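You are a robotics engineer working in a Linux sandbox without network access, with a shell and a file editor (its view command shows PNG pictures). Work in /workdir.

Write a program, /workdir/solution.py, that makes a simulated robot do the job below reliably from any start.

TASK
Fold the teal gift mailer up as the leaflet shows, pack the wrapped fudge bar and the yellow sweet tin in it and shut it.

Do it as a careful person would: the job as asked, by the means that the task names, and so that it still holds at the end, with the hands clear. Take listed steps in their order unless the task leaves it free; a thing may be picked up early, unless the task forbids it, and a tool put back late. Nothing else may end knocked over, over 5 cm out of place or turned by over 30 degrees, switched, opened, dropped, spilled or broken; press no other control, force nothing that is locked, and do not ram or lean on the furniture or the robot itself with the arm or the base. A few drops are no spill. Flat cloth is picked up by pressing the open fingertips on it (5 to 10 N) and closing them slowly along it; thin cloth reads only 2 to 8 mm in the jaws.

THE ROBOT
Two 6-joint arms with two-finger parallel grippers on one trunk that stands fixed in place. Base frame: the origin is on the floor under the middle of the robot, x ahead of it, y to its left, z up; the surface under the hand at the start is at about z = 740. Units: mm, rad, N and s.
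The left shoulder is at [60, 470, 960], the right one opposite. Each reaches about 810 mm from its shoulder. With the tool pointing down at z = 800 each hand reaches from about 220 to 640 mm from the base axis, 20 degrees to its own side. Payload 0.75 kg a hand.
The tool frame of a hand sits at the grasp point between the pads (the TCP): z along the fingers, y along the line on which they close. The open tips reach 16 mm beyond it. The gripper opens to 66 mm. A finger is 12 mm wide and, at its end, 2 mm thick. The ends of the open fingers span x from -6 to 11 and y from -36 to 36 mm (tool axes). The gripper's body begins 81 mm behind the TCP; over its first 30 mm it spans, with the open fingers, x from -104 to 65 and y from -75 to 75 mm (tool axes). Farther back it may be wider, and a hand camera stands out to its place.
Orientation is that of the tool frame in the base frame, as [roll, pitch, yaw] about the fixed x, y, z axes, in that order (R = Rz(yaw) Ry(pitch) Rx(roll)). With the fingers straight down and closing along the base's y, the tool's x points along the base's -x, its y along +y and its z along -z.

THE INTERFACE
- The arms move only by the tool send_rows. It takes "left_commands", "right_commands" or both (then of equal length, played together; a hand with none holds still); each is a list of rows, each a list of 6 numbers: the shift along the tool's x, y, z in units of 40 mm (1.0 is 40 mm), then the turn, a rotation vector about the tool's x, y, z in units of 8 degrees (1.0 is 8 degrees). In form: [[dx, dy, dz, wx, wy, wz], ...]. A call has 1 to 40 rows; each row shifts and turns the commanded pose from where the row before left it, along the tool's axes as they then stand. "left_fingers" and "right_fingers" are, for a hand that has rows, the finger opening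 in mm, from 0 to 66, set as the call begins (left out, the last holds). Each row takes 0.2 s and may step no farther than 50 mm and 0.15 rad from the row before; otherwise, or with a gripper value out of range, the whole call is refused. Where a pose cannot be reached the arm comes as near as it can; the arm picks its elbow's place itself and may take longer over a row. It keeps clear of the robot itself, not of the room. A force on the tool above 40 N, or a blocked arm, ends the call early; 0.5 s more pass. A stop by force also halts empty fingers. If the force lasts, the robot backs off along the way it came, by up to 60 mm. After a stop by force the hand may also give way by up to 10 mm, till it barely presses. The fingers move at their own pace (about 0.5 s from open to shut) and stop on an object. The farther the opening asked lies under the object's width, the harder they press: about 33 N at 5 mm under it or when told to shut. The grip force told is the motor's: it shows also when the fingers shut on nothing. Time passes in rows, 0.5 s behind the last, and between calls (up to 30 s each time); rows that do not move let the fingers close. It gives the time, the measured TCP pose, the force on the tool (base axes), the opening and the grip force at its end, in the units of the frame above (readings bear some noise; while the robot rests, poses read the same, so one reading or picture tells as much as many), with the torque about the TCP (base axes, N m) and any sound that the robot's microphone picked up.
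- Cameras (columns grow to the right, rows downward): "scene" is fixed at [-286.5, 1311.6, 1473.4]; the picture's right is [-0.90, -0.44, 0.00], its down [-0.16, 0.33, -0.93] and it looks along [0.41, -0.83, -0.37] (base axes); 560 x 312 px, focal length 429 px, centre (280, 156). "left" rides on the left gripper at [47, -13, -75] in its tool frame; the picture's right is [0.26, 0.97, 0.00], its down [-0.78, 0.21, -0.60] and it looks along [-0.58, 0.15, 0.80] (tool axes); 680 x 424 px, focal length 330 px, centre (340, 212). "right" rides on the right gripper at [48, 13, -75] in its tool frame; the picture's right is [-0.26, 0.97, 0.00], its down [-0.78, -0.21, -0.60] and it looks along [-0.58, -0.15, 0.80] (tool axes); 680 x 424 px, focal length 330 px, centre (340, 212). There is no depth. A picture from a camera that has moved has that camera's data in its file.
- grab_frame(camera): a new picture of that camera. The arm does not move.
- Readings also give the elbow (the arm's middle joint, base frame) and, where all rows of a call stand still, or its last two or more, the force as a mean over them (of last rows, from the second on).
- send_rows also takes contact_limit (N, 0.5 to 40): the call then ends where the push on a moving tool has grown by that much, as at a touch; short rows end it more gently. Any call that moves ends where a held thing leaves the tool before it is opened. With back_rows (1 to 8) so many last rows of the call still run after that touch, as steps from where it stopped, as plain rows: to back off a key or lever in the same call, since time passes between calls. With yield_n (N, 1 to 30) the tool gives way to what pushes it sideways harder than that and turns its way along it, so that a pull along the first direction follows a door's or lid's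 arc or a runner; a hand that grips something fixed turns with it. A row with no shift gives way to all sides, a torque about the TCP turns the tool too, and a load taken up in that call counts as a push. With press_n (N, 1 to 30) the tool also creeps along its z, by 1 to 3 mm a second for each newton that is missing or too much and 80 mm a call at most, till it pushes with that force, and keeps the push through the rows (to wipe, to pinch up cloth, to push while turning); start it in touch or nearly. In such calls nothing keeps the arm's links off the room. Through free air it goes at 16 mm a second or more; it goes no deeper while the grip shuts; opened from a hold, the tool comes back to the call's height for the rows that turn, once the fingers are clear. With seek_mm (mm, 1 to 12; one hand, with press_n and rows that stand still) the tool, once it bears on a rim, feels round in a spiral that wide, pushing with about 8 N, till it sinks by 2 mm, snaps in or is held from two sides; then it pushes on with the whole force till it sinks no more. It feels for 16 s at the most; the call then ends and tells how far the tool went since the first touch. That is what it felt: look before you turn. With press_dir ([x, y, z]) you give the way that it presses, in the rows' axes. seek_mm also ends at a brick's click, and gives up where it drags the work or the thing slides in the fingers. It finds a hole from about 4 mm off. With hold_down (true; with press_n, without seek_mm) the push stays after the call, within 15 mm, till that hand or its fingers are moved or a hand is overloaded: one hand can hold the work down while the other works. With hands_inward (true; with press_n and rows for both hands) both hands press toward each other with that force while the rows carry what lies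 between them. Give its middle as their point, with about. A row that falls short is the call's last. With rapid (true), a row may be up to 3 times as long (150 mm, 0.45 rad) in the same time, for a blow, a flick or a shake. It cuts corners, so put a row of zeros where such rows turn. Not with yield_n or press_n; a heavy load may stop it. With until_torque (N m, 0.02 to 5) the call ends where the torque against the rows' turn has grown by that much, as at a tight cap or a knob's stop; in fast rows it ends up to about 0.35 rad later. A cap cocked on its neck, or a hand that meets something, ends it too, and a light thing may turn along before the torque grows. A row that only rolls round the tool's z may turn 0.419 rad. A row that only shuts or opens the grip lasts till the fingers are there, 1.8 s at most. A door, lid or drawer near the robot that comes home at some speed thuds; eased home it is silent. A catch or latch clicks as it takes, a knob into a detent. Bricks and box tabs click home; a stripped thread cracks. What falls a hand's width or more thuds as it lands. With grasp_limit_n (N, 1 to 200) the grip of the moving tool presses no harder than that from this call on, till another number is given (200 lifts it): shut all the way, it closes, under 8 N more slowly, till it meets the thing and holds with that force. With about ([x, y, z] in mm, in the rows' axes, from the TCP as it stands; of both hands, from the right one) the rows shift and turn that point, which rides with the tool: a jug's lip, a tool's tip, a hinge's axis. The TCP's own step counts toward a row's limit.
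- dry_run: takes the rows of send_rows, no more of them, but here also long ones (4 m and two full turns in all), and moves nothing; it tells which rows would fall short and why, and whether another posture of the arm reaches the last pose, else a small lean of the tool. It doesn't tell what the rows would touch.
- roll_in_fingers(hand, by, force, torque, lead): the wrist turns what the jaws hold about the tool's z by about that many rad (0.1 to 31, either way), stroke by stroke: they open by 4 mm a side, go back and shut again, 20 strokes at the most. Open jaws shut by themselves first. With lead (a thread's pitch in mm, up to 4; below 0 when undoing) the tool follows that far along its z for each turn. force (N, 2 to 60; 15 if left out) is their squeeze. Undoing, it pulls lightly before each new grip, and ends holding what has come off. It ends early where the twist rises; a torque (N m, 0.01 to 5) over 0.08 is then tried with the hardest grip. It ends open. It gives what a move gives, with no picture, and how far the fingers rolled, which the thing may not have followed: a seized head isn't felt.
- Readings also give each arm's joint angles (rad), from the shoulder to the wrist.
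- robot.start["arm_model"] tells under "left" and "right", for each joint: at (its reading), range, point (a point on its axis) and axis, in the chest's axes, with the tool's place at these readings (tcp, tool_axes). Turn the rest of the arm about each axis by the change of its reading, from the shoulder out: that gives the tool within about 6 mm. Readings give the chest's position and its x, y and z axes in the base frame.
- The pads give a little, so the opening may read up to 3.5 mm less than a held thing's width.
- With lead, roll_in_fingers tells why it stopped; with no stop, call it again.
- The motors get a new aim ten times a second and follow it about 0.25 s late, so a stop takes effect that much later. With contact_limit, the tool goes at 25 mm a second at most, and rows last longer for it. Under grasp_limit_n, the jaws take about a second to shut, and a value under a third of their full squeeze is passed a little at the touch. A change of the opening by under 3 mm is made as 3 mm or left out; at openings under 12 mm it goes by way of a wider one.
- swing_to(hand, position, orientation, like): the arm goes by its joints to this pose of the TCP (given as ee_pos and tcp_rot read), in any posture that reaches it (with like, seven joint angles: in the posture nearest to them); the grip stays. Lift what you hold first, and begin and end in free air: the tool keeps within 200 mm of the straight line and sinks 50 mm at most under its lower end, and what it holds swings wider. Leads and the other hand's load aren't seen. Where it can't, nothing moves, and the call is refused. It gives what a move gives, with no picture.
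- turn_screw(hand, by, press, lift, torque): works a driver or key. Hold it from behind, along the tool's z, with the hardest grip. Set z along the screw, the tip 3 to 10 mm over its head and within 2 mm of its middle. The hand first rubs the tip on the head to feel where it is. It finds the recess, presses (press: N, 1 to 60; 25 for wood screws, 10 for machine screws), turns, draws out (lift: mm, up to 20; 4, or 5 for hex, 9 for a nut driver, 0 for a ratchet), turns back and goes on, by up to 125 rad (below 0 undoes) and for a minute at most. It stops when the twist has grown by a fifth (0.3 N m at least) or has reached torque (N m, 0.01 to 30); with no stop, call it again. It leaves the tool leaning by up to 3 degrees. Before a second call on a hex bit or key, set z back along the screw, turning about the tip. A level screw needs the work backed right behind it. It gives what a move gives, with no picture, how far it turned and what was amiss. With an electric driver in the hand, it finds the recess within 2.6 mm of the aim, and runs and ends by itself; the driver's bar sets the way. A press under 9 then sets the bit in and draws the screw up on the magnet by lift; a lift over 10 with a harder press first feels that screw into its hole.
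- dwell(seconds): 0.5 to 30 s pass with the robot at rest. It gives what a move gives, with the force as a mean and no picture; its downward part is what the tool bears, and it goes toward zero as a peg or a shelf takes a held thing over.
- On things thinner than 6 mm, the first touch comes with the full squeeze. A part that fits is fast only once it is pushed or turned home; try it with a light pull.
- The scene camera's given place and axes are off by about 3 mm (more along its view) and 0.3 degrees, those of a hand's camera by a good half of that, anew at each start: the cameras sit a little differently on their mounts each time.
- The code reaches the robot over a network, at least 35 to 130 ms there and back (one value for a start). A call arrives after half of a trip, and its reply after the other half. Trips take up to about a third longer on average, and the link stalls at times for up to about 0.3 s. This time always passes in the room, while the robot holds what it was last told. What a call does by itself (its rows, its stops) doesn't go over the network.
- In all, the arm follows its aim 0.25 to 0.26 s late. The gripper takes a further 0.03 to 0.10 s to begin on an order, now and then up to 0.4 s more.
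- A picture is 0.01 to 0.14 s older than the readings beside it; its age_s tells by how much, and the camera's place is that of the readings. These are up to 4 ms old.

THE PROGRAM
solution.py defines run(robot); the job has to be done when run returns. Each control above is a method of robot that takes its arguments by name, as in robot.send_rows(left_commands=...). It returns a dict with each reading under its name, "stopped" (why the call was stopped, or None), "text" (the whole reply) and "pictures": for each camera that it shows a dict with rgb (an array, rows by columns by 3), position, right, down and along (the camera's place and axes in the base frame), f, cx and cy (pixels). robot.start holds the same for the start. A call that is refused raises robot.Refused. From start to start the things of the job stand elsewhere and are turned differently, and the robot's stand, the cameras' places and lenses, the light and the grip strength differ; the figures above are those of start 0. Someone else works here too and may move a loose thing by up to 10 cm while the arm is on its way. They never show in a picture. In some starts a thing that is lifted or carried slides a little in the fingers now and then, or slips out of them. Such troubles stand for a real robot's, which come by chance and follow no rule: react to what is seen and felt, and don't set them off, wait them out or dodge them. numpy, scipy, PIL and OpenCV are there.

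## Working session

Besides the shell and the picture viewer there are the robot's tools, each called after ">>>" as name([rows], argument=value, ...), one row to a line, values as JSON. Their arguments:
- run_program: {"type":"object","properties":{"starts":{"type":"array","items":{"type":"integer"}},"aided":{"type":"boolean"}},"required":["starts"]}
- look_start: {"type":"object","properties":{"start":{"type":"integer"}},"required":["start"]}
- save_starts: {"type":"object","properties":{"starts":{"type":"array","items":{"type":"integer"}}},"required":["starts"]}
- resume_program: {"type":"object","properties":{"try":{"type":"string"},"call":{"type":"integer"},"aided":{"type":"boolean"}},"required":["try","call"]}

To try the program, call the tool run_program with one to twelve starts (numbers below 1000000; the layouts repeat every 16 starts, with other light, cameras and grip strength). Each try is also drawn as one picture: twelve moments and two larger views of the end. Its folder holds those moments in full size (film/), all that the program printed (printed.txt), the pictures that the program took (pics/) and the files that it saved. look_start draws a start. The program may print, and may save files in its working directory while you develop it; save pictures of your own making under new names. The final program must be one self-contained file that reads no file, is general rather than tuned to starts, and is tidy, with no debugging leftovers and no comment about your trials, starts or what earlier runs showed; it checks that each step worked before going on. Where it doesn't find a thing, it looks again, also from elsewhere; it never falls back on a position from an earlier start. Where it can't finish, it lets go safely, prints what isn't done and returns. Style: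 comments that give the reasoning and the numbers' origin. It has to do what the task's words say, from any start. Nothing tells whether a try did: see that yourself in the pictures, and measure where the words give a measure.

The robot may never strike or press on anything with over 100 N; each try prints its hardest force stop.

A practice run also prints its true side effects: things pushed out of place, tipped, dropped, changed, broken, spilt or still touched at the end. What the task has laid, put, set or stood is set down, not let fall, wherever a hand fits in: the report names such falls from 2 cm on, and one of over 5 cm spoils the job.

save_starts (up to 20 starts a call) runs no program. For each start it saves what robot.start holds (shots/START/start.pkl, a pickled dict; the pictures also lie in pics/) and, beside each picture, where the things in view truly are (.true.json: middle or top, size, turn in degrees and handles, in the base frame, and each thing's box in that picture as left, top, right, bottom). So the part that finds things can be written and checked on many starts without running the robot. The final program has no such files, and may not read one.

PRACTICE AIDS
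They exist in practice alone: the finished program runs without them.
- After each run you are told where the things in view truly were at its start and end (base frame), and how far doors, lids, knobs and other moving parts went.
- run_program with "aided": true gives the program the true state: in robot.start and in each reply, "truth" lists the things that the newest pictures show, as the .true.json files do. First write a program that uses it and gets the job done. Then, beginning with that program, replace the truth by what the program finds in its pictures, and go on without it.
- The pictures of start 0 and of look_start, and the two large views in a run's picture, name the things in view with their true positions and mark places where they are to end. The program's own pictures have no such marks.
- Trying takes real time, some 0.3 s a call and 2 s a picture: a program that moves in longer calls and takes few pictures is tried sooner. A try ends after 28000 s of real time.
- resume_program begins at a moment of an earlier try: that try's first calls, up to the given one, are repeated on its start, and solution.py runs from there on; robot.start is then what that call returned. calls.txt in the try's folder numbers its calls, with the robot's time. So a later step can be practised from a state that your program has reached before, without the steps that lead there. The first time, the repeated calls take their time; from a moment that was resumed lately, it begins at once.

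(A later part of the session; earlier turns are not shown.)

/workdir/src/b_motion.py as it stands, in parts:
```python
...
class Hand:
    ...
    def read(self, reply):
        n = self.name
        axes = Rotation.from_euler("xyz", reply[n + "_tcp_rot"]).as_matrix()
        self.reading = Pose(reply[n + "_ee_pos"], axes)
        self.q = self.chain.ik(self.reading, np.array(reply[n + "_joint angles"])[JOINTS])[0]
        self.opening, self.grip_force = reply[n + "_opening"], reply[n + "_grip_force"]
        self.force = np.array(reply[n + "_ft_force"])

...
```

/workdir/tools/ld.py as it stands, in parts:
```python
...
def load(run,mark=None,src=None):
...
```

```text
truly, at the end (base frame, mm): teal gift mailer middle [382.0, 98.0, 741.0], turned -96.0 degrees; teal gift mailer left wall top middle [391.0, 183.0, 803.0], turned to 87.2 degrees (shut 90.0, open 0.0); teal gift mailer left lid wing middle [390.0, 169.0, 778.0], turned to 103.3 degrees (shut 90.0, open 0.0); teal gift mailer lid middle [383.0, 98.0, 800.0], turned to 91.3 degrees (shut 90.0, open 0.0); teal gift mailer left outer wall middle [391.0, 186.0, 772.0], turned to 89.5 degrees (shut 90.0, open 0.0); teal gift mailer front wall middle [329.0, 103.0, 772.0], turned to 89.2 degrees (shut 90.0, open 0.0); teal gift mailer tuck flap middle [332.0, 103.0, 771.0], turned to 88.3 degrees (shut 90.0, open 0.0); teal gift mailer right wall top middle [374.0, 13.0, 803.0], turned to 87.7 degrees (shut 90.0, open 0.0); teal gift mailer back wall middle [435.0, 93.0, 772.0], turned to 91.2 degrees (shut 90.0, open 0.0); teal gift mailer right lid wing middle [376.0, 22.0, 778.0], turned to 92.3 degrees (shut 90.0, open 0.0); teal gift mailer right inner wall middle [374.0, 17.0, 773.0], turned to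 91.6 degrees (shut 90.0, open 0.0); teal gift mailer right outer wall middle [374.0, 10.0, 772.0], turned to 89.5 degrees (shut 90.0, open 0.0); leaflet middle [605.0, -574.0, 873.0], turned -90.0 degrees
truly, parts that move: teal gift mailer left inner wall turns from 90 (shut) to 0 (open) degrees: 0 at the start, -0.1 to 117 on the way, 92.1 at the end; teal gift mailer right front ear turns from 90 (shut) to 0 (open) degrees: -0 at the start, -54.3 to 158.9 on the way, 89.5 at the end; teal gift mailer front wall turns from 90 (shut) to 0 (open) degrees: 0 at the start, 0 to 153.8 on the way, 89.2 at the end; teal gift mailer right outer wall turns from 90 (shut) to 0 (open) degrees: -0 at the start, -0 to 90.4 on the way, 89.5 at the end; teal gift mailer left wall top turns from 90 (shut) to 0 (open) degrees: 0 at the start, 0 to 99.8 on the way, 87.2 at the end; teal gift mailer right wall top turns from 90 (shut) to 0 (open) degrees: 0 at the start, -0.1 to 98.5 on the way, 87.7 at the end; teal gift mailer right inner wall turns from 90 (shut) to 0 (open) degrees: 0 at the start, -0.1 to 119 on the way, 91.6 at the end; teal gift mailer right back ear turns from 90 (shut) to 0 (open) degrees: 0 at the start, -35.1 to 158.8 on the way, 89.5 at the end
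done {'lT': 87, 'lFE': 90, 'lW': 103, 'LID': 91, 'lO': 90, 'lI': 92, 'FW': 89, 'TF': 88, 'lBE': 90, 'rT': 88, 'BW': 91, 'rW': 92}
tries 19 trouble 0

start 21: the program ran to its end; ended at 1090 s after 466 calls; force stops 0; side effects: none; picture: runs/063_start21/film.png
truly, at the start (base frame, mm): teal gift mailer middle [304.0, -176.0, 741.0], turned -82.0 degrees; wrapped fudge bar middle [360.0, 157.0, 749.0], turned -10.0 degrees; teal gift mailer inside top [308.0, -176.0, 743.0], turned -82.0 degrees; yellow sweet tin middle [486.0, 172.0, 749.0], turned 43.0 degrees; teal gift mailer back wall middle [387.0, -165.0, 741.0], turned to -0.0 degrees (shut 90.0, open 0.0); teal gift mailer lid middle [469.0, -155.0, 741.0], turned to -0.0 degrees (shut 90.0, open 0.0); teal gift mailer right back ear middle [400.0, -273.0, 741.0], turned to 0.0 degrees (shut 90.0, open 0.0); teal gift mailer left back ear middle [371.0, -58.0, 741.0], turned to 0.0 degrees (shut 90.0, open 0.0); teal gift mailer right outer wall middle [319.0, -294.0, 741.0], turned to -0.0 degrees (shut 90.0, open 0.0); teal gift mailer right lid wing middle [482.0, -253.0, 741.0], turned to 0.0 degrees (shut 90.0, open 0.0); teal gift mailer left lid wing middle [456.0, -56.0, 741.0], turned to 0.0 degrees (shut 90.0, open 0.0); teal gift mailer left inner wall middle [279.0, 8.0, 741.0], turned to 0.0 degrees (shut 90.0, open 0.0); teal gift mailer left outer wall middle [288.0, -59.0, 741.0], turned to -0.0 degrees (shut 90.0, open 0.0); teal gift mailer front wall middle [221.0, -187.0, 741.0], turned to 0.0 degrees (shut 90.0, open 0.0); teal gift mailer right wall top middle [324.0, -328.0, 741.0], turned to 0.0 degrees (shut 90.0, open 0.0); teal gift mailer left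 wall top middle [284.0, -25.0, 741.0], turned to 0.0 degrees (shut 90.0, open 0.0)
truly, at the end (base frame, mm): teal gift mailer left wall top middle [379.0, 176.0, 803.0], turned to 89.8 degrees (shut 90.0, open 0.0); teal gift mailer left front ear middle [349.0, 175.0, 771.0], turned to 89.5 degrees (shut 90.0, open 0.0); teal gift mailer left lid wing middle [380.0, 162.0, 778.0], turned to 103.2 degrees (shut 90.0, open 0.0); teal gift mailer left outer wall middle [379.0, 179.0, 772.0], turned to 89.5 degrees (shut 90.0, open 0.0); teal gift mailer left inner wall middle [379.0, 172.0, 773.0], turned to 89.5 degrees (shut 90.0, open 0.0); teal gift mailer lid middle [381.0, 91.0, 800.0], turned to 91.4 degrees (shut 90.0, open 0.0); teal gift mailer front wall middle [327.0, 89.0, 772.0], turned to 89.2 degrees (shut 90.0, open 0.0); teal gift mailer tuck flap middle [330.0, 90.0, 771.0], turned to 88.2 degrees (shut 90.0, open 0.0); teal gift mailer back wall middle [434.0, 92.0, 772.0], turned to 91.2 degrees (shut 90.0, open 0.0); teal gift mailer right wall top middle [382.0, 5.0, 803.0], turned to 88.5 degrees (shut 90.0, open 0.0); teal gift mailer right lid wing middle [383.0, 14.0, 778.0], turned to 90.8 degrees (shut 90.0, open 0.0); teal gift mailer right inner wall middle [382.0, 9.0, 773.0], turned to 90.8 degrees (shut 90.0, open 0.0); teal gift mailer right outer wall middle [383.0, 2.0, 772.0], turned to 89.5 degrees (shut 90.0, open 0.0); leaflet middle [587.0, -600.0, 873.0], turned -94.0 degrees
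truly, parts that move: teal gift mailer back wall turns from 90 (shut) to 0 (open) degrees: -0 at the start, -0 to 147.5 on the way, 91.2 at the end; teal gift mailer lid turns from 90 (shut) to 0 (open) degrees: -0 at the start, -57.7 to 91.4 on the way, 91.4 at the end; teal gift mailer right back ear turns from 90 (shut) to 0 (open) degrees: 0 at the start, -25.7 to 159.4 on the way, 89.5 at the end; teal gift mailer left back ear turns from 90 (shut) to 0 (open) degrees: 0 at the start, -25.7 to 158.6 on the way, 89.5 at the end; teal gift mailer right outer wall turns from 90 (shut) to 0 (open) degrees: -0 at the start, -0 to 90.4 on the way, 89.5 at the end; teal gift mailer right lid wing turns from 90 (shut) to 0 (open) degrees: 0 at the start, 0 to 172 on the way, 90.8 at the end; teal gift mailer left lid wing turns from 90 (shut) to 0 (open) degrees: 0 at the start, -14.7 to 172 on the way, 103.2 at the end; teal gift mailer left inner wall turns from 90 (shut) to 0 (open) degrees: 0 at the start, -0.1 to 110.2 on the way, 89.5 at the end
done {'lT': 90, 'lFE': 90, 'lW': 103, 'lO': 90, 'lI': 90, 'LID': 91, 'lBE': 90, 'FW': 89, 'TF': 88, 'BW': 91, 'rT': 88, 'rW': 91}
tries 19 trouble 0

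start 42: the program ran to its end; ended at 1172 s after 512 calls; force stops 0; side effects: none; picture: runs/063_start42/film.png
truly, at the start (base frame, mm): teal gift mailer middle [269.0, -87.0, 741.0], turned -93.0 degrees; wrapped fudge bar middle [333.0, 211.0, 749.0], turned 22.0 degrees; teal gift mailer inside top [273.0, -87.0, 743.0], turned -93.0 degrees; yellow sweet tin middle [429.0, 111.0, 749.0], turned 6.0 degrees; teal gift mailer lid middle [435.0, -94.0, 741.0], turned to -0.0 degrees (shut 90.0, open 0.0); teal gift mailer back wall middle [353.0, -91.0, 741.0], turned to -0.0 degrees (shut 90.0, open 0.0); teal gift mailer right lid wing middle [431.0, -193.0, 741.0], turned to 0.0 degrees (shut 90.0, open 0.0); teal gift mailer right back ear middle [347.0, -199.0, 741.0], turned to 0.0 degrees (shut 90.0, open 0.0); teal gift mailer left inner wall middle [277.0, 99.0, 741.0], turned to 0.0 degrees (shut 90.0, open 0.0); teal gift mailer tuck flap middle [514.0, -98.0, 741.0], turned to -0.0 degrees (shut 90.0, open 0.0); teal gift mailer right outer wall middle [264.0, -206.0, 741.0], turned to -0.0 degrees (shut 90.0, open 0.0); teal gift mailer left lid wing middle [440.0, 5.0, 741.0], turned to 0.0 degrees (shut 90.0, open 0.0); teal gift mailer left wall top middle [276.0, 66.0, 741.0], turned to 0.0 degrees (shut 90.0, open 0.0); teal gift mailer left back ear middle [356.0, 18.0, 741.0], turned to 0.0 degrees (shut 90.0, open 0.0); teal gift mailer right wall top middle [262.0, -239.0, 741.0], turned to 0.0 degrees (shut 90.0, open 0.0); teal gift mailer left outer wall middle [274.0, 32.0, 741.0], turned to -0.0 degrees (shut 90.0, open 0.0)
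truly, at the end (base frame, mm): teal gift mailer left wall top middle [389.0, 176.0, 803.0], turned to 86.4 degrees (shut 90.0, open 0.0); teal gift mailer left lid wing middle [388.0, 163.0, 778.0], turned to 103.2 degrees (shut 90.0, open 0.0); teal gift mailer lid middle [381.0, 91.0, 800.0], turned to 91.3 degrees (shut 90.0, open 0.0); teal gift mailer left outer wall middle [389.0, 179.0, 772.0], turned to 89.6 degrees (shut 90.0, open 0.0); teal gift mailer left inner wall middle [388.0, 172.0, 773.0], turned to 92.9 degrees (shut 90.0, open 0.0); teal gift mailer front wall middle [327.0, 96.0, 772.0], turned to 89.2 degrees (shut 90.0, open 0.0); teal gift mailer tuck flap middle [330.0, 96.0, 771.0], turned to 88.3 degrees (shut 90.0, open 0.0); teal gift mailer back wall middle [434.0, 86.0, 772.0], turned to 91.2 degrees (shut 90.0, open 0.0); teal gift mailer right wall top middle [373.0, 6.0, 803.0], turned to 88.2 degrees (shut 90.0, open 0.0); teal gift mailer right lid wing middle [375.0, 14.0, 778.0], turned to 90.4 degrees (shut 90.0, open 0.0); teal gift mailer right inner wall middle [374.0, 10.0, 773.0], turned to 91.1 degrees (shut 90.0, open 0.0); teal gift mailer right outer wall middle [373.0, 3.0, 772.0], turned to 89.5 degrees (shut 90.0, open 0.0); leaflet middle [579.0, -583.0, 873.0], turned -79.0 degrees
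truly, parts that move: teal gift mailer lid turns from 90 (shut) to 0 (open) degrees: -0 at the start, -53.3 to 91.3 on the way, 91.3 at the end; teal gift mailer back wall turns from 90 (shut) to 0 (open) degrees: -0 at the start, -0.1 to 151.9 on the way, 91.2 at the end; teal gift mailer right lid wing turns from 90 (shut) to 0 (open) degrees: 0 at the start, 0 to 172 on the way, 90.4 at the end; teal gift mailer right back ear turns from 90 (shut) to 0 (open) degrees: 0 at the start, -39.2 to 158 on the way, 89.5 at the end; teal gift mailer left inner wall turns from 90 (shut) to 0 (open) degrees: 0 at the start, 0 to 116.6 on the way, 92.9 at the end; teal gift mailer tuck flap turns from 90 (shut) to 0 (open) degrees: -0 at the start, -0 to 142.1 on the way, 88.3 at the end; teal gift mailer right outer wall turns from 90 (shut) to 0 (open) degrees: -0 at the start, -0 to 90.4 on the way, 89.5 at the end; teal gift mailer left lid wing turns from 90 (shut) to 0 (open) degrees: 0 at the start, -14.2 to 172 on the way, 103.2 at the end
done {'lT': 86, 'lFE': 90, 'lW': 103, 'LID': 91, 'lO': 90, 'lI': 93, 'lBE': 90, 'FW': 89, 'TF': 88, 'BW': 91, 'rT': 88, 'rW': 90}
tries 20 trouble 2

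start 45: the program ran to its end; ended at 1092 s after 480 calls; force stops 0; side effects: none; picture: runs/063_start45/film.png
truly, at the start (base frame, mm): teal gift mailer middle [327.0, -157.0, 741.0], turned -77.0 degrees; wrapped fudge bar middle [303.0, 149.0, 749.0], turned 3.0 degrees; teal gift mailer inside top [331.0, -156.0, 743.0], turned -77.0 degrees; yellow sweet tin middle [497.0, 104.0, 749.0], turned 19.0 degrees; teal gift mailer left inner wall middle [285.0, 24.0, 741.0], turned to 0.0 degrees (shut 90.0, open 0.0); teal gift mailer left wall top middle [293.0, -8.0, 741.0], turned to 0.0 degrees (shut 90.0, open 0.0); teal gift mailer left back ear middle [383.0, -33.0, 741.0], turned to 0.0 degrees (shut 90.0, open 0.0); teal gift mailer left outer wall middle [300.0, -41.0, 741.0], turned to -0.0 degrees (shut 90.0, open 0.0); teal gift mailer right outer wall middle [354.0, -273.0, 741.0], turned to -0.0 degrees (shut 90.0, open 0.0); teal gift mailer back wall middle [409.0, -138.0, 741.0], turned to -0.0 degrees (shut 90.0, open 0.0); teal gift mailer right back ear middle [432.0, -244.0, 741.0], turned to 0.0 degrees (shut 90.0, open 0.0); teal gift mailer left lid wing middle [467.0, -23.0, 741.0], turned to 0.0 degrees (shut 90.0, open 0.0); teal gift mailer right wall top middle [361.0, -306.0, 741.0], turned to 0.0 degrees (shut 90.0, open 0.0); teal gift mailer front wall middle [245.0, -176.0, 741.0], turned to 0.0 degrees (shut 90.0, open 0.0); teal gift mailer right front ear middle [271.0, -281.0, 741.0], turned to -0.0 degrees (shut 90.0, open 0.0); teal gift mailer right inner wall middle [369.0, -338.0, 741.0], turned to 0.0 degrees (shut 90.0, open 0.0)
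truly, at the end (base frame, mm): teal gift mailer middle [382.0, 89.0, 741.0], turned -95.0 degrees; teal gift mailer left wall top middle [389.0, 173.0, 803.0], turned to 87.3 degrees (shut 90.0, open 0.0); teal gift mailer left lid wing middle [389.0, 161.0, 778.0], turned to 100.3 degrees (shut 90.0, open 0.0); teal gift mailer lid middle [383.0, 89.0, 800.0], turned to 91.3 degrees (shut 90.0, open 0.0); teal gift mailer left outer wall middle [389.0, 177.0, 772.0], turned to 89.5 degrees (shut 90.0, open 0.0); teal gift mailer left inner wall middle [389.0, 170.0, 773.0], turned to 92.0 degrees (shut 90.0, open 0.0); teal gift mailer front wall middle [329.0, 93.0, 772.0], turned to 89.2 degrees (shut 90.0, open 0.0); teal gift mailer tuck flap middle [332.0, 93.0, 771.0], turned to 88.3 degrees (shut 90.0, open 0.0); teal gift mailer right wall top middle [376.0, 4.0, 803.0], turned to 88.3 degrees (shut 90.0, open 0.0); teal gift mailer back wall middle [435.0, 84.0, 772.0], turned to 91.2 degrees (shut 90.0, open 0.0); teal gift mailer right lid wing middle [377.0, 11.0, 778.0], turned to 89.0 degrees (shut 90.0, open 0.0); teal gift mailer right inner wall middle [376.0, 7.0, 773.0], turned to 91.0 degrees (shut 90.0, open 0.0); teal gift mailer right outer wall middle [375.0, 0.0, 772.0], turned to 89.5 degrees (shut 90.0, open 0.0); leaflet middle [530.0, -545.0, 873.0], turned -93.0 degrees
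truly, parts that move: teal gift mailer left inner wall turns from 90 (shut) to 0 (open) degrees: 0 at the start, -0.1 to 114.9 on the way, 92 at the end; teal gift mailer left wall top turns from 90 (shut) to 0 (open) degrees: 0 at the start, 0 to 99.7 on the way, 87.3 at the end; teal gift mailer left back ear turns from 90 (shut) to 0 (open) degrees: 0 at the start, -40.7 to 158.4 on the way, 89.5 at the end; teal gift mailer left outer wall turns from 90 (shut) to 0 (open) degrees: -0 at the start, -0 to 90.4 on the way, 89.5 at the end; teal gift mailer right outer wall turns from 90 (shut) to 0 (open) degrees: -0 at the start, -0 to 90.4 on the way, 89.5 at the end; teal gift mailer back wall turns from 90 (shut) to 0 (open) degrees: -0 at the start, -0 to 152.3 on the way, 91.2 at the end; teal gift mailer right back ear turns from 90 (shut) to 0 (open) degrees: 0 at the start, -40.7 to 158.5 on the way, 89.5 at the end; teal gift mailer left lid wing turns from 90 (shut) to 0 (open) degrees: 0 at the start, -14.1 to 172 on the way, 100.3 at the end
done {'lT': 87, 'lFE': 90, 'lW': 100, 'LID': 91, 'lO': 90, 'lI': 92, 'FW': 89, 'TF': 88, 'lBE': 90, 'rT': 88, 'BW': 91, 'rW': 89}
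tries 18 trouble 2

start 30: the program ran to its end; ended at 1065 s after 470 calls; force stops 0; side effects: none; picture: runs/063_start30/film.png
truly, at the start (base frame, mm): teal gift mailer middle [359.0, -160.0, 741.0], turned -118.0 degrees; wrapped fudge bar middle [295.0, 117.0, 749.0], turned 13.0 degrees; teal gift mailer inside top [362.0, -162.0, 743.0], turned -118.0 degrees; yellow sweet tin middle [490.0, 188.0, 749.0], turned -11.0 degrees; teal gift mailer left front ear middle [336.0, -26.0, 741.0], turned to -0.0 degrees (shut 90.0, open 0.0); teal gift mailer left inner wall middle [446.0, 4.0, 741.0], turned to 0.0 degrees (shut 90.0, open 0.0); teal gift mailer left wall top middle [430.0, -25.0, 741.0], turned to 0.0 degrees (shut 90.0, open 0.0); teal gift mailer left outer wall middle [414.0, -55.0, 741.0], turned to -0.0 degrees (shut 90.0, open 0.0); teal gift mailer front wall middle [285.0, -121.0, 741.0], turned to 0.0 degrees (shut 90.0, open 0.0); teal gift mailer right front ear middle [235.0, -217.0, 741.0], turned to -0.0 degrees (shut 90.0, open 0.0); teal gift mailer right outer wall middle [303.0, -265.0, 741.0], turned to -0.0 degrees (shut 90.0, open 0.0); teal gift mailer right wall top middle [287.0, -295.0, 741.0], turned to 0.0 degrees (shut 90.0, open 0.0); teal gift mailer back wall middle [433.0, -200.0, 741.0], turned to -0.0 degrees (shut 90.0, open 0.0); teal gift mailer right back ear middle [381.0, -295.0, 741.0], turned to 0.0 degrees (shut 90.0, open 0.0); teal gift mailer left back ear middle [482.0, -103.0, 741.0], turned to 0.0 degrees (shut 90.0, open 0.0); teal gift mailer right inner wall middle [271.0, -325.0, 741.0], turned to 0.0 degrees (shut 90.0, open 0.0)
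truly, at the end (base frame, mm): teal gift mailer middle [386.0, 92.0, 741.0], turned -92.0 degrees; teal gift mailer left wall top middle [389.0, 177.0, 803.0], turned to 86.5 degrees (shut 90.0, open 0.0); teal gift mailer left lid wing middle [389.0, 164.0, 778.0], turned to 103.2 degrees (shut 90.0, open 0.0); teal gift mailer left outer wall middle [389.0, 181.0, 772.0], turned to 89.6 degrees (shut 90.0, open 0.0); teal gift mailer left inner wall middle [388.0, 174.0, 773.0], turned to 92.8 degrees (shut 90.0, open 0.0); teal gift mailer lid middle [386.0, 92.0, 800.0], turned to 91.3 degrees (shut 90.0, open 0.0); teal gift mailer front wall middle [332.0, 94.0, 772.0], turned to 89.2 degrees (shut 90.0, open 0.0); teal gift mailer tuck flap middle [335.0, 94.0, 771.0], turned to 88.3 degrees (shut 90.0, open 0.0); teal gift mailer back wall middle [439.0, 91.0, 772.0], turned to 91.2 degrees (shut 90.0, open 0.0); teal gift mailer right wall top middle [383.0, 7.0, 803.0], turned to 90.3 degrees (shut 90.0, open 0.0); teal gift mailer right inner wall middle [383.0, 11.0, 772.0], turned to 89.0 degrees (shut 90.0, open 0.0); teal gift mailer right outer wall middle [383.0, 4.0, 772.0], turned to 89.5 degrees (shut 90.0, open 0.0); leaflet middle [530.0, -603.0, 873.0], turned -98.0 degrees
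truly, parts that move: teal gift mailer left front ear turns from 90 (shut) to 0 (open) degrees: -0 at the start, -40.8 to 164.4 on the way, 89.5 at the end; teal gift mailer left inner wall turns from 90 (shut) to 0 (open) degrees: 0 at the start, 0 to 119.9 on the way, 92.8 at the end; teal gift mailer left wall top turns from 90 (shut) to 0 (open) degrees: 0 at the start, -0.1 to 99.7 on the way, 86.5 at the end; teal gift mailer left outer wall turns from 90 (shut) to 0 (open) degrees: -0 at the start, -0.1 to 90.4 on the way, 89.6 at the end; teal gift mailer front wall turns from 90 (shut) to 0 (open) degrees: 0 at the start, 0 to 150.2 on the way, 89.2 at the end; teal gift mailer right front ear turns from 90 (shut) to 0 (open) degrees: -0 at the start, -40.8 to 155 on the way, 89.5 at the end; teal gift mailer right outer wall turns from 90 (shut) to 0 (open) degrees: -0 at the start, -0 to 90.4 on the way, 89.5 at the end; teal gift mailer right wall top turns from 90 (shut) to 0 (open) degrees: 0 at the start, 0 to 99.4 on the way, 90.3 at the end
done {'lT': 86, 'lFE': 90, 'lW': 103, 'lO': 90, 'lI': 93, 'LID': 91, 'lBE': 90, 'FW': 89, 'TF': 88, 'BW': 91, 'rT': 90, 'rW': 91}
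tries 19 trouble 1

start 31: the program ran to its end; ended at 1093 s after 464 calls; force stops 0; side effects: none; picture: runs/063_start31/film.png
truly, at the start (base frame, mm): teal gift mailer middle [388.0, -135.0, 741.0], turned -111.0 degrees; wrapped fudge bar middle [275.0, 212.0, 749.0], turned -3.0 degrees; teal gift mailer inside top [391.0, -137.0, 743.0], turned -111.0 degrees; yellow sweet tin middle [561.0, 72.0, 749.0], turned -17.0 degrees; teal gift mailer front wall middle [310.0, -105.0, 741.0], turned to 0.0 degrees (shut 90.0, open 0.0); teal gift mailer right front ear middle [271.0, -206.0, 741.0], turned to -0.0 degrees (shut 90.0, open 0.0); teal gift mailer right outer wall middle [344.0, -246.0, 741.0], turned to -0.0 degrees (shut 90.0, open 0.0); teal gift mailer left front ear middle [350.0, -4.0, 741.0], turned to -0.0 degrees (shut 90.0, open 0.0); teal gift mailer right wall top middle [332.0, -278.0, 741.0], turned to 0.0 degrees (shut 90.0, open 0.0); teal gift mailer left inner wall middle [455.0, 38.0, 741.0], turned to 0.0 degrees (shut 90.0, open 0.0); teal gift mailer left wall top middle [443.0, 7.0, 741.0], turned to 0.0 degrees (shut 90.0, open 0.0); teal gift mailer right inner wall middle [320.0, -309.0, 741.0], turned to 0.0 degrees (shut 90.0, open 0.0); teal gift mailer back wall middle [466.0, -166.0, 741.0], turned to -0.0 degrees (shut 90.0, open 0.0); teal gift mailer right back ear middle [425.0, -266.0, 741.0], turned to 0.0 degrees (shut 90.0, open 0.0); teal gift mailer left outer wall middle [431.0, -25.0, 741.0], turned to -0.0 degrees (shut 90.0, open 0.0); teal gift mailer left back ear middle [504.0, -64.0, 741.0], turned to 0.0 degrees (shut 90.0, open 0.0)
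truly, at the end (base frame, mm): teal gift mailer middle [385.0, 81.0, 741.0], turned -90.0 degrees; teal gift mailer left wall top middle [386.0, 166.0, 803.0], turned to 89.6 degrees (shut 90.0, open 0.0); teal gift mailer left lid wing middle [387.0, 154.0, 778.0], turned to 101.9 degrees (shut 90.0, open 0.0); teal gift mailer left outer wall middle [386.0, 170.0, 772.0], turned to 89.5 degrees (shut 90.0, open 0.0); teal gift mailer lid middle [386.0, 81.0, 800.0], turned to 91.3 degrees (shut 90.0, open 0.0); teal gift mailer front wall middle [331.0, 81.0, 772.0], turned to 89.2 degrees (shut 90.0, open 0.0); teal gift mailer tuck flap middle [334.0, 81.0, 771.0], turned to 88.3 degrees (shut 90.0, open 0.0); teal gift mailer back wall middle [438.0, 81.0, 772.0], turned to 91.2 degrees (shut 90.0, open 0.0); teal gift mailer right wall top middle [385.0, -4.0, 802.0], turned to 94.3 degrees (shut 90.0, open 0.0); teal gift mailer right inner wall middle [385.0, 0.0, 772.0], turned to 85.0 degrees (shut 90.0, open 0.0); teal gift mailer right outer wall middle [385.0, -7.0, 772.0], turned to 89.6 degrees (shut 90.0, open 0.0); leaflet middle [549.0, -580.0, 873.0], turned -98.0 degrees
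truly, parts that move: teal gift mailer front wall turns from 90 (shut) to 0 (open) degrees: 0 at the start, 0 to 153 on the way, 89.2 at the end; teal gift mailer right front ear turns from 90 (shut) to 0 (open) degrees: -0 at the start, -51.7 to 157.9 on the way, 89.5 at the end; teal gift mailer right outer wall turns from 90 (shut) to 0 (open) degrees: -0 at the start, -0 to 90.4 on the way, 89.6 at the end; teal gift mailer left front ear turns from 90 (shut) to 0 (open) degrees: -0 at the start, -51.7 to 159.8 on the way, 89.5 at the end; teal gift mailer right wall top turns from 90 (shut) to 0 (open) degrees: 0 at the start, 0 to 96.5 on the way, 94.3 at the end; teal gift mailer left inner wall turns from 90 (shut) to 0 (open) degrees: 0 at the start, -0.1 to 110.3 on the way, 89.8 at the end; teal gift mailer left wall top turns from 90 (shut) to 0 (open) degrees: 0 at the start, 0 to 99.7 on the way, 89.6 at the end; teal gift mailer right inner wall turns from 90 (shut) to 0 (open) degrees: 0 at the start, 0 to 106.9 on the way, 85 at the end
done {'lT': 90, 'lFE': 90, 'lW': 102, 'lO': 90, 'lI': 90, 'LID': 91, 'lBE': 90, 'FW': 89, 'TF': 88, 'BW': 91, 'rT': 94, 'rW': 89}
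tries 18 trouble 0

start 12: the program ran to its end; ended at 1051 s after 461 calls; force stops 0; side effects: none; picture: runs/063_start12/film.png
truly, at the start (base frame, mm): teal gift mailer middle [349.0, -175.0, 741.0], turned -76.0 degrees; wrapped fudge bar middle [269.0, 102.0, 749.0], turned 1.0 degrees; teal gift mailer inside top [352.0, -174.0, 743.0], turned -76.0 degrees; yellow sweet tin middle [557.0, 113.0, 749.0], turned -1.0 degrees; teal gift mailer right outer wall middle [378.0, -290.0, 741.0], turned to -0.0 degrees (shut 90.0, open 0.0); teal gift mailer right wall top middle [386.0, -323.0, 741.0], turned to 0.0 degrees (shut 90.0, open 0.0); teal gift mailer left inner wall middle [302.0, 6.0, 741.0], turned to 0.0 degrees (shut 90.0, open 0.0); teal gift mailer right inner wall middle [395.0, -355.0, 741.0], turned to 0.0 degrees (shut 90.0, open 0.0); teal gift mailer right back ear middle [455.0, -259.0, 741.0], turned to 0.0 degrees (shut 90.0, open 0.0); teal gift mailer right front ear middle [295.0, -300.0, 741.0], turned to -0.0 degrees (shut 90.0, open 0.0); teal gift mailer left wall top middle [311.0, -27.0, 741.0], turned to 0.0 degrees (shut 90.0, open 0.0); teal gift mailer left outer wall middle [319.0, -59.0, 741.0], turned to -0.0 degrees (shut 90.0, open 0.0); teal gift mailer left back ear middle [402.0, -49.0, 741.0], turned to 0.0 degrees (shut 90.0, open 0.0); teal gift mailer back wall middle [430.0, -154.0, 741.0], turned to -0.0 degrees (shut 90.0, open 0.0); teal gift mailer front wall middle [267.0, -196.0, 741.0], turned to 0.0 degrees (shut 90.0, open 0.0); teal gift mailer right lid wing middle [535.0, -230.0, 741.0], turned to 0.0 degrees (shut 90.0, open 0.0)
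truly, at the end (base frame, mm): teal gift mailer left wall top middle [386.0, 178.0, 803.0], turned to 88.5 degrees (shut 90.0, open 0.0); teal gift mailer left front ear middle [355.0, 181.0, 771.0], turned to 89.5 degrees (shut 90.0, open 0.0); teal gift mailer left lid wing middle [385.0, 166.0, 778.0], turned to 101.4 degrees (shut 90.0, open 0.0); teal gift mailer lid middle [378.0, 94.0, 800.0], turned to 91.3 degrees (shut 90.0, open 0.0); teal gift mailer left outer wall middle [386.0, 182.0, 772.0], turned to 89.5 degrees (shut 90.0, open 0.0); teal gift mailer left inner wall middle [385.0, 175.0, 773.0], turned to 90.9 degrees (shut 90.0, open 0.0); teal gift mailer front wall middle [324.0, 98.0, 772.0], turned to 89.2 degrees (shut 90.0, open 0.0); teal gift mailer tuck flap middle [327.0, 98.0, 771.0], turned to 88.2 degrees (shut 90.0, open 0.0); teal gift mailer back wall middle [431.0, 89.0, 772.0], turned to 91.2 degrees (shut 90.0, open 0.0); teal gift mailer right wall top middle [371.0, 9.0, 803.0], turned to 87.2 degrees (shut 90.0, open 0.0); teal gift mailer right lid wing middle [372.0, 18.0, 778.0], turned to 92.6 degrees (shut 90.0, open 0.0); teal gift mailer right inner wall middle [371.0, 12.0, 773.0], turned to 92.1 degrees (shut 90.0, open 0.0); teal gift mailer right outer wall middle [370.0, 5.0, 772.0], turned to 89.5 degrees (shut 90.0, open 0.0); leaflet middle [621.0, -557.0, 873.0], turned -91.0 degrees
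truly, parts that move: teal gift mailer right outer wall turns from 90 (shut) to 0 (open) degrees: -0 at the start, -0 to 90.4 on the way, 89.5 at the end; teal gift mailer right wall top turns from 90 (shut) to 0 (open) degrees: 0 at the start, 0 to 95.8 on the way, 87.2 at the end; teal gift mailer left inner wall turns from 90 (shut) to 0 (open) degrees: 0 at the start, -0.1 to 111.1 on the way, 90.9 at the end; teal gift mailer right inner wall turns from 90 (shut) to 0 (open) degrees: 0 at the start, 0 to 117.3 on the way, 92.1 at the end; teal gift mailer right back ear turns from 90 (shut) to 0 (open) degrees: 0 at the start, -29.2 to 159 on the way, 89.5 at the end; teal gift mailer right front ear turns from 90 (shut) to 0 (open) degrees: -0 at the start, -43.6 to 153.5 on the way, 89.5 at the end; teal gift mailer left wall top turns from 90 (shut) to 0 (open) degrees: 0 at the start, 0 to 99.6 on the way, 88.5 at the end; teal gift mailer left outer wall turns from 90 (shut) to 0 (open) degrees: -0 at the start, -0 to 90.4 on the way, 89.5 at the end
done {'lT': 88, 'lFE': 90, 'lW': 101, 'LID': 91, 'lO': 90, 'lI': 91, 'FW': 89, 'lBE': 90, 'TF': 88, 'BW': 91, 'rT': 87, 'rW': 93}
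tries 18 trouble 0

start 23: the program ran to its end; ended at 1083 s after 483 calls; force stops 0; side effects: none; picture: runs/063_start23/film.png
truly, at the start (base frame, mm): teal gift mailer middle [349.0, -185.0, 741.0], turned -93.0 degrees; wrapped fudge bar middle [279.0, 118.0, 749.0], turned 13.0 degrees; teal gift mailer inside top [353.0, -185.0, 743.0], turned -93.0 degrees; yellow sweet tin middle [489.0, 167.0, 749.0], turned 29.0 degrees; teal gift mailer left inner wall middle [360.0, 1.0, 741.0], turned to 0.0 degrees (shut 90.0, open 0.0); teal gift mailer left wall top middle [358.0, -33.0, 741.0], turned to 0.0 degrees (shut 90.0, open 0.0); teal gift mailer left outer wall middle [356.0, -66.0, 741.0], turned to -0.0 degrees (shut 90.0, open 0.0); teal gift mailer left front ear middle [273.0, -72.0, 741.0], turned to -0.0 degrees (shut 90.0, open 0.0); teal gift mailer left back ear middle [438.0, -82.0, 741.0], turned to 0.0 degrees (shut 90.0, open 0.0); teal gift mailer front wall middle [266.0, -180.0, 741.0], turned to 0.0 degrees (shut 90.0, open 0.0); teal gift mailer back wall middle [433.0, -190.0, 741.0], turned to -0.0 degrees (shut 90.0, open 0.0); teal gift mailer right front ear middle [260.0, -289.0, 741.0], turned to -0.0 degrees (shut 90.0, open 0.0); teal gift mailer right outer wall middle [342.0, -304.0, 741.0], turned to -0.0 degrees (shut 90.0, open 0.0); teal gift mailer left lid wing middle [522.0, -96.0, 741.0], turned to 0.0 degrees (shut 90.0, open 0.0); teal gift mailer right wall top middle [340.0, -338.0, 741.0], turned to 0.0 degrees (shut 90.0, open 0.0); teal gift mailer right back ear middle [425.0, -298.0, 741.0], turned to 0.0 degrees (shut 90.0, open 0.0)
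truly, at the end (base frame, mm): teal gift mailer middle [376.0, 100.0, 741.0], turned -93.0 degrees; teal gift mailer left wall top middle [380.0, 185.0, 803.0], turned to 89.1 degrees (shut 90.0, open 0.0); teal gift mailer left front ear middle [350.0, 186.0, 771.0], turned to 89.5 degrees (shut 90.0, open 0.0); teal gift mailer left lid wing middle [381.0, 171.0, 778.0], turned to 103.1 degrees (shut 90.0, open 0.0); teal gift mailer lid middle [376.0, 100.0, 800.0], turned to 91.3 degrees (shut 90.0, open 0.0); teal gift mailer left outer wall middle [380.0, 188.0, 772.0], turned to 89.5 degrees (shut 90.0, open 0.0); teal gift mailer front wall middle [322.0, 102.0, 772.0], turned to 89.2 degrees (shut 90.0, open 0.0); teal gift mailer tuck flap middle [325.0, 102.0, 771.0], turned to 88.3 degrees (shut 90.0, open 0.0); teal gift mailer right wall top middle [371.0, 14.0, 802.0], turned to 92.4 degrees (shut 90.0, open 0.0); teal gift mailer back wall middle [429.0, 97.0, 772.0], turned to 91.2 degrees (shut 90.0, open 0.0); teal gift mailer right inner wall middle [372.0, 18.0, 772.0], turned to 86.9 degrees (shut 90.0, open 0.0); teal gift mailer right outer wall middle [371.0, 11.0, 772.0], turned to 89.6 degrees (shut 90.0, open 0.0); leaflet middle [533.0, -555.0, 873.0], turned -96.0 degrees
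truly, parts that move: teal gift mailer left inner wall turns from 90 (shut) to 0 (open) degrees: 0 at the start, 0 to 119 on the way, 90.2 at the end; teal gift mailer left wall top turns from 90 (shut) to 0 (open) degrees: 0 at the start, -0.1 to 99.6 on the way, 89.1 at the end; teal gift mailer left outer wall turns from 90 (shut) to 0 (open) degrees: -0 at the start, -0.1 to 90.4 on the way, 89.5 at the end; teal gift mailer left front ear turns from 90 (shut) to 0 (open) degrees: -0 at the start, -40.1 to 161 on the way, 89.5 at the end; teal gift mailer left back ear turns from 90 (shut) to 0 (open) degrees: 0 at the start, -39.9 to 154.7 on the way, 89.5 at the end; teal gift mailer front wall turns from 90 (shut) to 0 (open) degrees: 0 at the start, 0 to 150 on the way, 89.2 at the end; teal gift mailer back wall turns from 90 (shut) to 0 (open) degrees: -0 at the start, -0 to 152.1 on the way, 91.2 at the end; teal gift mailer right front ear turns from 90 (shut) to 0 (open) degrees: -0 at the start, -40.1 to 149.2 on the way, 89.5 at the end
done {'lT': 89, 'lFE': 90, 'lW': 103, 'LID': 91, 'lO': 90, 'lI': 90, 'FW': 89, 'lBE': 90, 'TF': 88, 'rT': 92, 'BW': 91, 'rW': 91}
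tries 18 trouble 0
```

```bash
cd /workdir && for d in runs/063*; do echo "$d: $(grep -a '^==' $d/log.txt | uniq -c | awk '$1>1' | tr -s ' ' | tr '\n' ';') $(grep -a 'TROUBLE' $d/log.txt | tr '\n' ';')"; grep -a "^ *\(bar\|tin\) \[" $d/log.txt | tail -2 | tr -s ' ' | tr '\n' ' '; echo; done; grep -a -B6 -A3 TROUBLE runs/063_start{17,42,45,30}/log.txt | cut -d/ -f2- | cut -c1-170 | sed 's/log.txt//; s/063_start//' | head -80
```

```text
runs/063_start12:  
 bar [-22. 12. 12.] -91 0  tin [ 23. -24. 12.] -91 0 
runs/063_start17:  2 == raising the front wall; TROUBLE a hand was held up on its way;
 bar [-20. 10. 12.] -89 0  tin [ 25. -21. 12.] -90 0 
runs/063_start18:  2 == standing the back wall up; 
 bar [-20. 11. 12.] -89 0  tin [ 25. -23. 12.] -91 0 
runs/063_start21:  2 == bending the front wall; 
 bar [-26. 14. 12.] -88 0  tin [ 24. -19. 12.] -91 0 
runs/063_start23:  
 bar [-21. 9. 12.] -91 0  tin [ 23. -23. 12.] -90 0 
runs/063_start30:  2 == folding the tuck flap; TROUBLE a hand was held up on its way;
 bar [-20. 9. 12.] -90 0  tin [ 28. -23. 12.] -92 0 
runs/063_start31:  
 bar [-21. 12. 12.] -91 0  tin [ 22. -23. 12.] -90 0 
runs/063_start35:  2 == bending the front wall; 
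 bar [-16. 15. 12.] -89 0  tin [ 32. -21. 12.] -90 0 
runs/063_start42:  2 == bending the tuck flap; 2 == creasing the back wall; TROUBLE no free way for the right hand;TROUBLE the fudge bar is not in the fingers;
 bar [-21. 8. 12.] -90 0  tin [ 24. -25. 12.] -91 0 
runs/063_start45:  TROUBLE the fudge bar is not in the fingers;TROUBLE the fudge bar is not in the fingers;
 bar [-21. 11. 12.] -92 0  tin [ 25. -20. 12.] -89 0 
17/-181 crease_back.let_go:26 l[161 -56 105] e[ 4 -1 -3] |  | 402,-75,75
17/-184 seen 1 0.000 x 407(-1) y -72(+1) yaw 75(+0) BW 89(+1) LID 7(-1) lBE -15(-0) rBE -15(+0)
17/-mark creasing the back wall 184
17/-== raising the front wall
17/-187 press.place:2 l[24 74  3] e[ 6 -1 -8] | BW 85 lW 1 | 402,-75,75
17/-188 press.place:2 l[23 74  5] e[ 5 -1 -6] |  | 402,-75,75
17/:TROUBLE a hand was held up on its way
17/-189 back_off:2 l[23 72  3] e[ 0 -1 -2] |  | 403,-76,75
17/-190 back_off:6 o13.0 l[22 66  7] e[ 0 -7  2] |  | 404,-76,75
17/-191 back_off:10 o13.9 l[ 31 119  69] e[ 9 -6 -8] |  | 399,-72,74
--
42/-151 press.place:2 r[-48 -78  10] e[ 2  2 -1] |  | 426,-53,71
42/-152 press.place:2 r[-49 -80   9] e[ 1  0 -2] |  | 426,-53,71
42/-153 crease_back.press:10 r[-50 -81   4] e[ 19 -10  34] |  | 426,-53,71
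42/-154 crease_back:12 l[ 11 -44  55] e[ 9 -9  3] | BW 130 LID 1 | 425,-54,72
42/-155 crease_back:17 l[ 11 -38  43] e[ 5 -9  9] | BW 136 lBE -3 rBE -3 | 425,-54,72
42/-156 crease_back.let_go:21 r[-49 -81  14] e[1 0 0] | BW 137 lBE -4 rBE -4 | 425,-54,72
42/:TROUBLE no free way for the right hand
42/-157 back_off:2 l[ 12 -39  45] e[ 1 -2  3] | BW 131 lBE -1 rBE -1 | 425,-59,71
42/-158 back_off:6 o13.9 l[ 12 -42  47] e[ 1 -5  5] | BW 123 rW 2 | 422,-69,70
42/-159 back_off:10 o13.9 l[ 65 -23 109] e[ 1 -2 -1] | BW 77 | 413,-83,67
--
42/-406 spot fudge bar [297. 327.] 0 [0.7 0.3] 0
42/-407 pick.place:13 l[-106  226    7] e[-2 -1  1] |  | 373,87,-6
42/-408 pick.place:13 l[-108  229    4] e[-4  2 -2] |  | 373,87,-6
42/-409 pick.place:13 l[-106  227    5] e[-2  0 -1] |  | 373,87,-6
42/-410 pick.place:13 l[-102  226    6] e[ 1 -1  0] |  | 373,87,-6
42/-411 pick:14 l[-102  227    7] e[2 0 1] |  | 373,87,-6
42/:TROUBLE the fudge bar is not in the fingers
42/-      bar [-125.  135.    9.] 6 0
42/-      tin [ 25. -25.  12.] -91 0
42/-412 back_off:2 l[-101  227    7] e[1 0 0] |  | 373,87,-6
--
45/-39 spot fudge bar [308. 153.] 3 [0.5 0. ] 0
45/-40 pick.place:13 l[ 46 306   7] e[0 2 2] |  | 327,-157,13
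45/-41 pick.place:13 l[ 45 308   4] e[-1  4 -1] |  | 327,-157,13
45/-42 pick.place:13 l[ 46 305   4] e[-1  2 -1] |  | 327,-157,13
45/-43 pick.place:13 l[ 46 303   5] e[0 0 0] |  | 327,-157,13
45/-44 pick:14 o15.1 l[ 46 301   5] e[ 0 -2  0] |  | 327,-157,13
45/:TROUBLE the fudge bar is not in the fingers
45/-45 back_off:2 l[ 46 301   5] e[ 0 -1  0] |  | 327,-157,13
45/-46 back_off:6 o13.9 l[ 46 299   5] e[ 0 -2  0] |  | 327,-157,13
45/-47 back_off:10 o13.9 l[ 45 302  94] e[-1  0 -1] |  | 327,-157,13
--
45/-381 spot fudge bar [297. 327.] -1 [1. 0.] 0
45/-382 pick.place:13 l[-109  229    7] e[-2  0  1] |  | 369,86,-6
45/-383 pick.place:13 l[-108  228    6] e[ 0 -1  0] |  | 369,86,-6
45/-384 pick:14 o35.7 l[-107  229    6] e[0 0 0] |  | 369,86,-6
45/-   STOP 385 stopped in row 5 (left hand): the held thing left the tool; the commanded pose is now the measured one
45/-386 pack:10 l[-28  25  86] e[ 3  3 -6] |  | 369,86,-6
45/:TROUBLE the fudge bar is not in the fingers
45/-      bar [-100.  230.    9.] 5 0
45/-      tin [ 26. -21.  12.] -89 0
45/-387 back_off:2 l[-27  27  82] e[ 2  1 -4] |  | 369,86,-6
--
30/-396 take_lid.place:4 r[ 79 -52 113] e[1 0 0] |  | 376,87,-6
30/-397 take_lid.pinch:5 o1.8 r[ 79 -52 113] e[ 1  0 -1] |  | 376,87,-6
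30/-398 take_lid:6 o1.8 r[ 51 -51 120] e[2 1 0] | FW 89 BW 90 LID 2 | 378,89,-7
30/-400 seen 1 0.000 x 376(-1) y 91(-1) yaw -7(+0) LID 2(-0) rI 93(+4)
30/-402 fold_tuck.place:7 o49.7 l[ 38  51 195] e[ 0 -1 -5] |  | 378,89,-7
30/-403 fold_tuck.place:7 o49.7 l[ 40  52 192] e[ 2  0 -8] |  | 378,89,-7
30/:TROUBLE a hand was held up on its way
30/-404 back_off:2 o49.7 l[ 40  51 188] e[ 0 -1 -4] |  | 378,89,-7
30/-405 back_off:6 o63.7 l[ 41  51 188] e[ 1 -1 -4] |  | 378,89,-7
30/-406 back_off:10 o63.7 l[ 35 130 214] e[-1 -1 -4] |  | 378,89,-7
```

View /workdir/runs/063_start42/film.png

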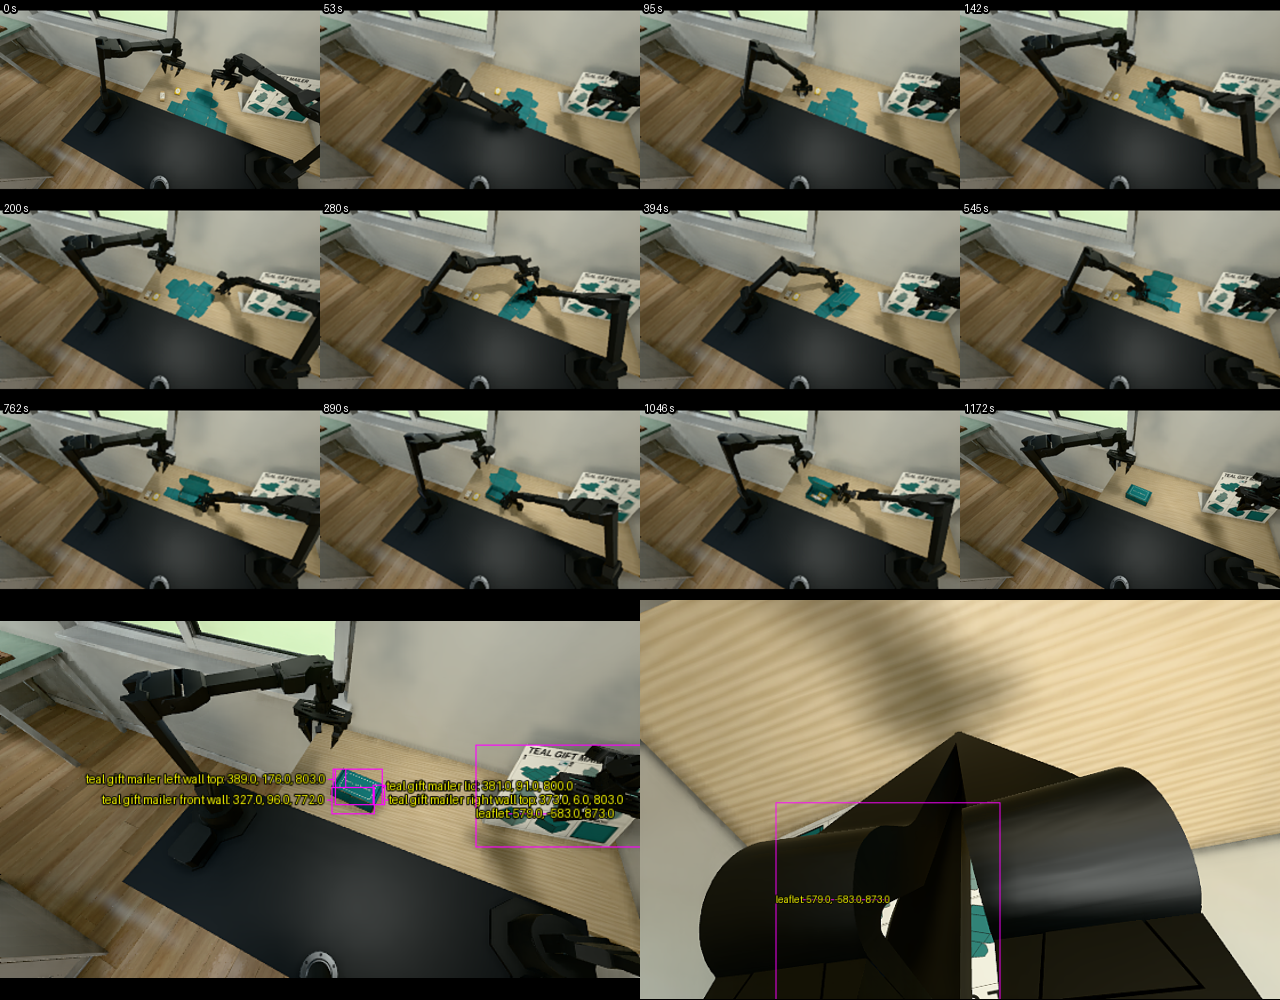

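```bash
cd /workdir && python3 - <<'E'
import pickle,glob,numpy as np
for d in sorted(glob.glob('runs/063*')):
    log,_=pickle.load(open(d+'/log.pkl','rb')); out=[]
    for w in ('left lid wing','right lid wing'):
        ser=[(r['t'],t['now']) for n,name,r in log for t in r.get('truth') or [] if t['name'].endswith(w) and 't' in r]
        k=[i for i,(t,a) in enumerate(ser) if a>168]
        out.append('%s hold %.1f first %.1f +20s %.1f end %.1f'%(w[0],ser[k[-1]][0]-ser[k[0]][0],ser[k[-1]+2][1],next((a for t,a in ser if t>ser[k[-1]][0]+20),0),ser[-1][1]))
    print(d[-7:],out, open(d+'/log.txt',errors='ignore').read().count('click'))
E
sed -n '/== folding the wings/,/== shutting/p' runs/063_start31/log.txt | cut -c1-170; sed -n '/== locking the right/,/== raising the left/p' runs/063_start31/log.txt | cut -c1-150 | tail -16
```

```text
start12 ['l hold 24.1 first 101.4 +20s 101.4 end 101.4', 'r hold 0.0 first 92.7 +20s 92.7 end 92.6'] 4
start17 ['l hold 24.5 first 103.5 +20s 103.5 end 103.1', 'r hold 0.0 first 91.1 +20s 91.1 end 90.8'] 4
start18 ['l hold 25.8 first 103.6 +20s 103.6 end 103.2', 'r hold 0.0 first 94.1 +20s 94.1 end 93.8'] 4
start21 ['l hold 25.4 first 103.5 +20s 103.5 end 103.2', 'r hold 0.0 first 91.0 +20s 91.0 end 90.8'] 4
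start23 ['l hold 24.3 first 103.6 +20s 103.6 end 103.1', 'r hold 0.0 first 91.2 +20s 91.2 end 90.9'] 4
start30 ['l hold 26.7 first 103.6 +20s 103.6 end 103.2', 'r hold 0.0 first 91.1 +20s 91.1 end 90.9'] 4
start31 ['l hold 28.4 first 102.0 +20s 102.0 end 101.9', 'r hold 0.0 first 84.2 +20s 84.2 end 89.0'] 4
start35 ['l hold 24.4 first 103.6 +20s 103.6 end 103.3', 'r hold 0.0 first 92.5 +20s 92.5 end 92.3'] 4
start42 ['l hold 27.0 first 103.6 +20s 103.6 end 103.2', 'r hold 0.0 first 90.6 +20s 90.6 end 90.4'] 4
start45 ['l hold 24.7 first 100.3 +20s 100.3 end 100.3', 'r hold 0.0 first 86.2 +20s 86.2 end 89.0'] 4
== folding the wings
411 fold_wing.place:11 l[103 109 120] e[-3 -4 -5] | LID 1 | 382,82,-4 tilt 2
412 fold_wing.place:11 l[105 111 121] e[ 0 -2 -4] |  | 382,82,-4 tilt 2
413 fold_wing.place:11 l[105 112 122] e[-1 -1 -2] |  | 382,82,-4 tilt 2
414 fold_wing.place:11 l[105 112 124] e[0 0 0] |  | 382,82,-4 tilt 2
415 fold_wing:12 l[ 47  50 125] e[-3 -2  2] | lW 133 | 382,81,-4 tilt 2
416 fold_wing:13 o5.8 l[ 49  49 124] e[-1 -2  4] | lW 172 | 384,81,-4 tilt 2
417 drop_lid:6 r[ 50 -52 121] e[-2 -2  1] |  | 383,81,-3 tilt 1
418 drop_lid:7 r[  48 -146  122] e[-2 -1  2] |  | 382,81,-3 tilt 1
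420 seen 1 0.000 x 382(+2) y 82(+1) yaw -3(-0) lW 170(-2)? rT 88(-6)
422 seen 2 0.000 x 381(+2) y 82(+1) yaw -3(-0) lW 164(-8) rT 89(-6)
424 fold_wing.place:11 r[ 103 -114  123] e[-2 -1 -1] | LID 2 | 382,81,-3
425 fold_wing.place:11 r[ 105 -113  123] e[1 0 0] |  | 382,81,-3
426 fold_wing:12 r[ 47 -51 125] e[-4  2  2] | rW 126 | 384,81,-3
427 fold_wing:13 o5.0 r[ 50 -52 123] e[ 2 -1  3] | rW 172 | 385,80,-2
428 drop_lid:6 l[ 49  49 120] e[ 0 -1  0] r[ 48 -49 123] e[-1  2  3] | LID -10 lW 119 rW 110 | 385,81,-2
429 drop_lid:7 l[ 48 142 121] e[ 0 -3  1] r[  48 -145  120] e[-1  0  0] | lW 102 rW 84 | 385,81,-2
432 seen 1 0.000 x 385(+3) y 82(+0) yaw -1(+0) LID -12(-0) lW 103(+1) rT 89(-6) rI 93(+8) rW 85(+1)
mark folding the wings 432
== shutting the lid
273 roll_side:12 o19.6 r[ -1 -79  34] e[ 1  1 -2] | FW 88 BW 86 rT 96 rI 65 | 392,-1,0 tilt 1
274 lock_side:8 o17.8 r[ -4 -81  35] e[-2  4 -3] | rT 90 rI 74 | 391,-2,-1 tilt 2
275 lock_side:9 o8.5 r[ -3 -85  37] e[-1  0 -1] | rO 90 rT 73 rI 107 | 391,-2,-1 tilt 1
    276 heard: click, click
276 lock_side:14 o13.3 r[ -2 -87  35] e[ 9 11 16] | rT 82 rI 99 | 391,-2,-1
277 lock_side:15 o13.5 r[ -2 -86  37] e[1 6 0] |  | 391,-2,-1 tilt 1
278 lock_side:18 o30.4 r[ -1 -84  84] e[ 1  1 -1] | BW 88 rI 98 | 391,-1,-1
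280 press.place:2 r[ -1 -84  71] e[ 1 -1 -3] |  | 391,-1,-1
281 press.place:2 r[ -3 -84  70] e[-1 -1 -4] |  | 391,-1,-1
282 press.place:2 r[ -3 -83  73] e[-1  0 -1] |  | 391,-1,-1
283 press_top.press:4 r[ -2 -83  65] e[12 13 25] | rT 88 rI 91 | 391,-1,-1
284 press_top.let_go:5 r[ -1 -83 104] e[ 1  0 -1] |  | 391,-1,-1
286 seen 1 0.002 x 390(+1) y -0(+0) yaw -0(+0) FW 88(+0) BW 89(+1) lFE 84(+6) rO 88 rT 87? rI 93(+2)? rFE 84(-6)
288 seen 2 0.001 x 390(+1) y -0(+0) yaw -0(+0) FW 88(+0) BW 89(+1) lFE 84(+6) rO 89(-1) rT 96(+7)? rI 91(+0)? rFE 84(-6)
mark locking the right wall 288
== raising the left wall
```

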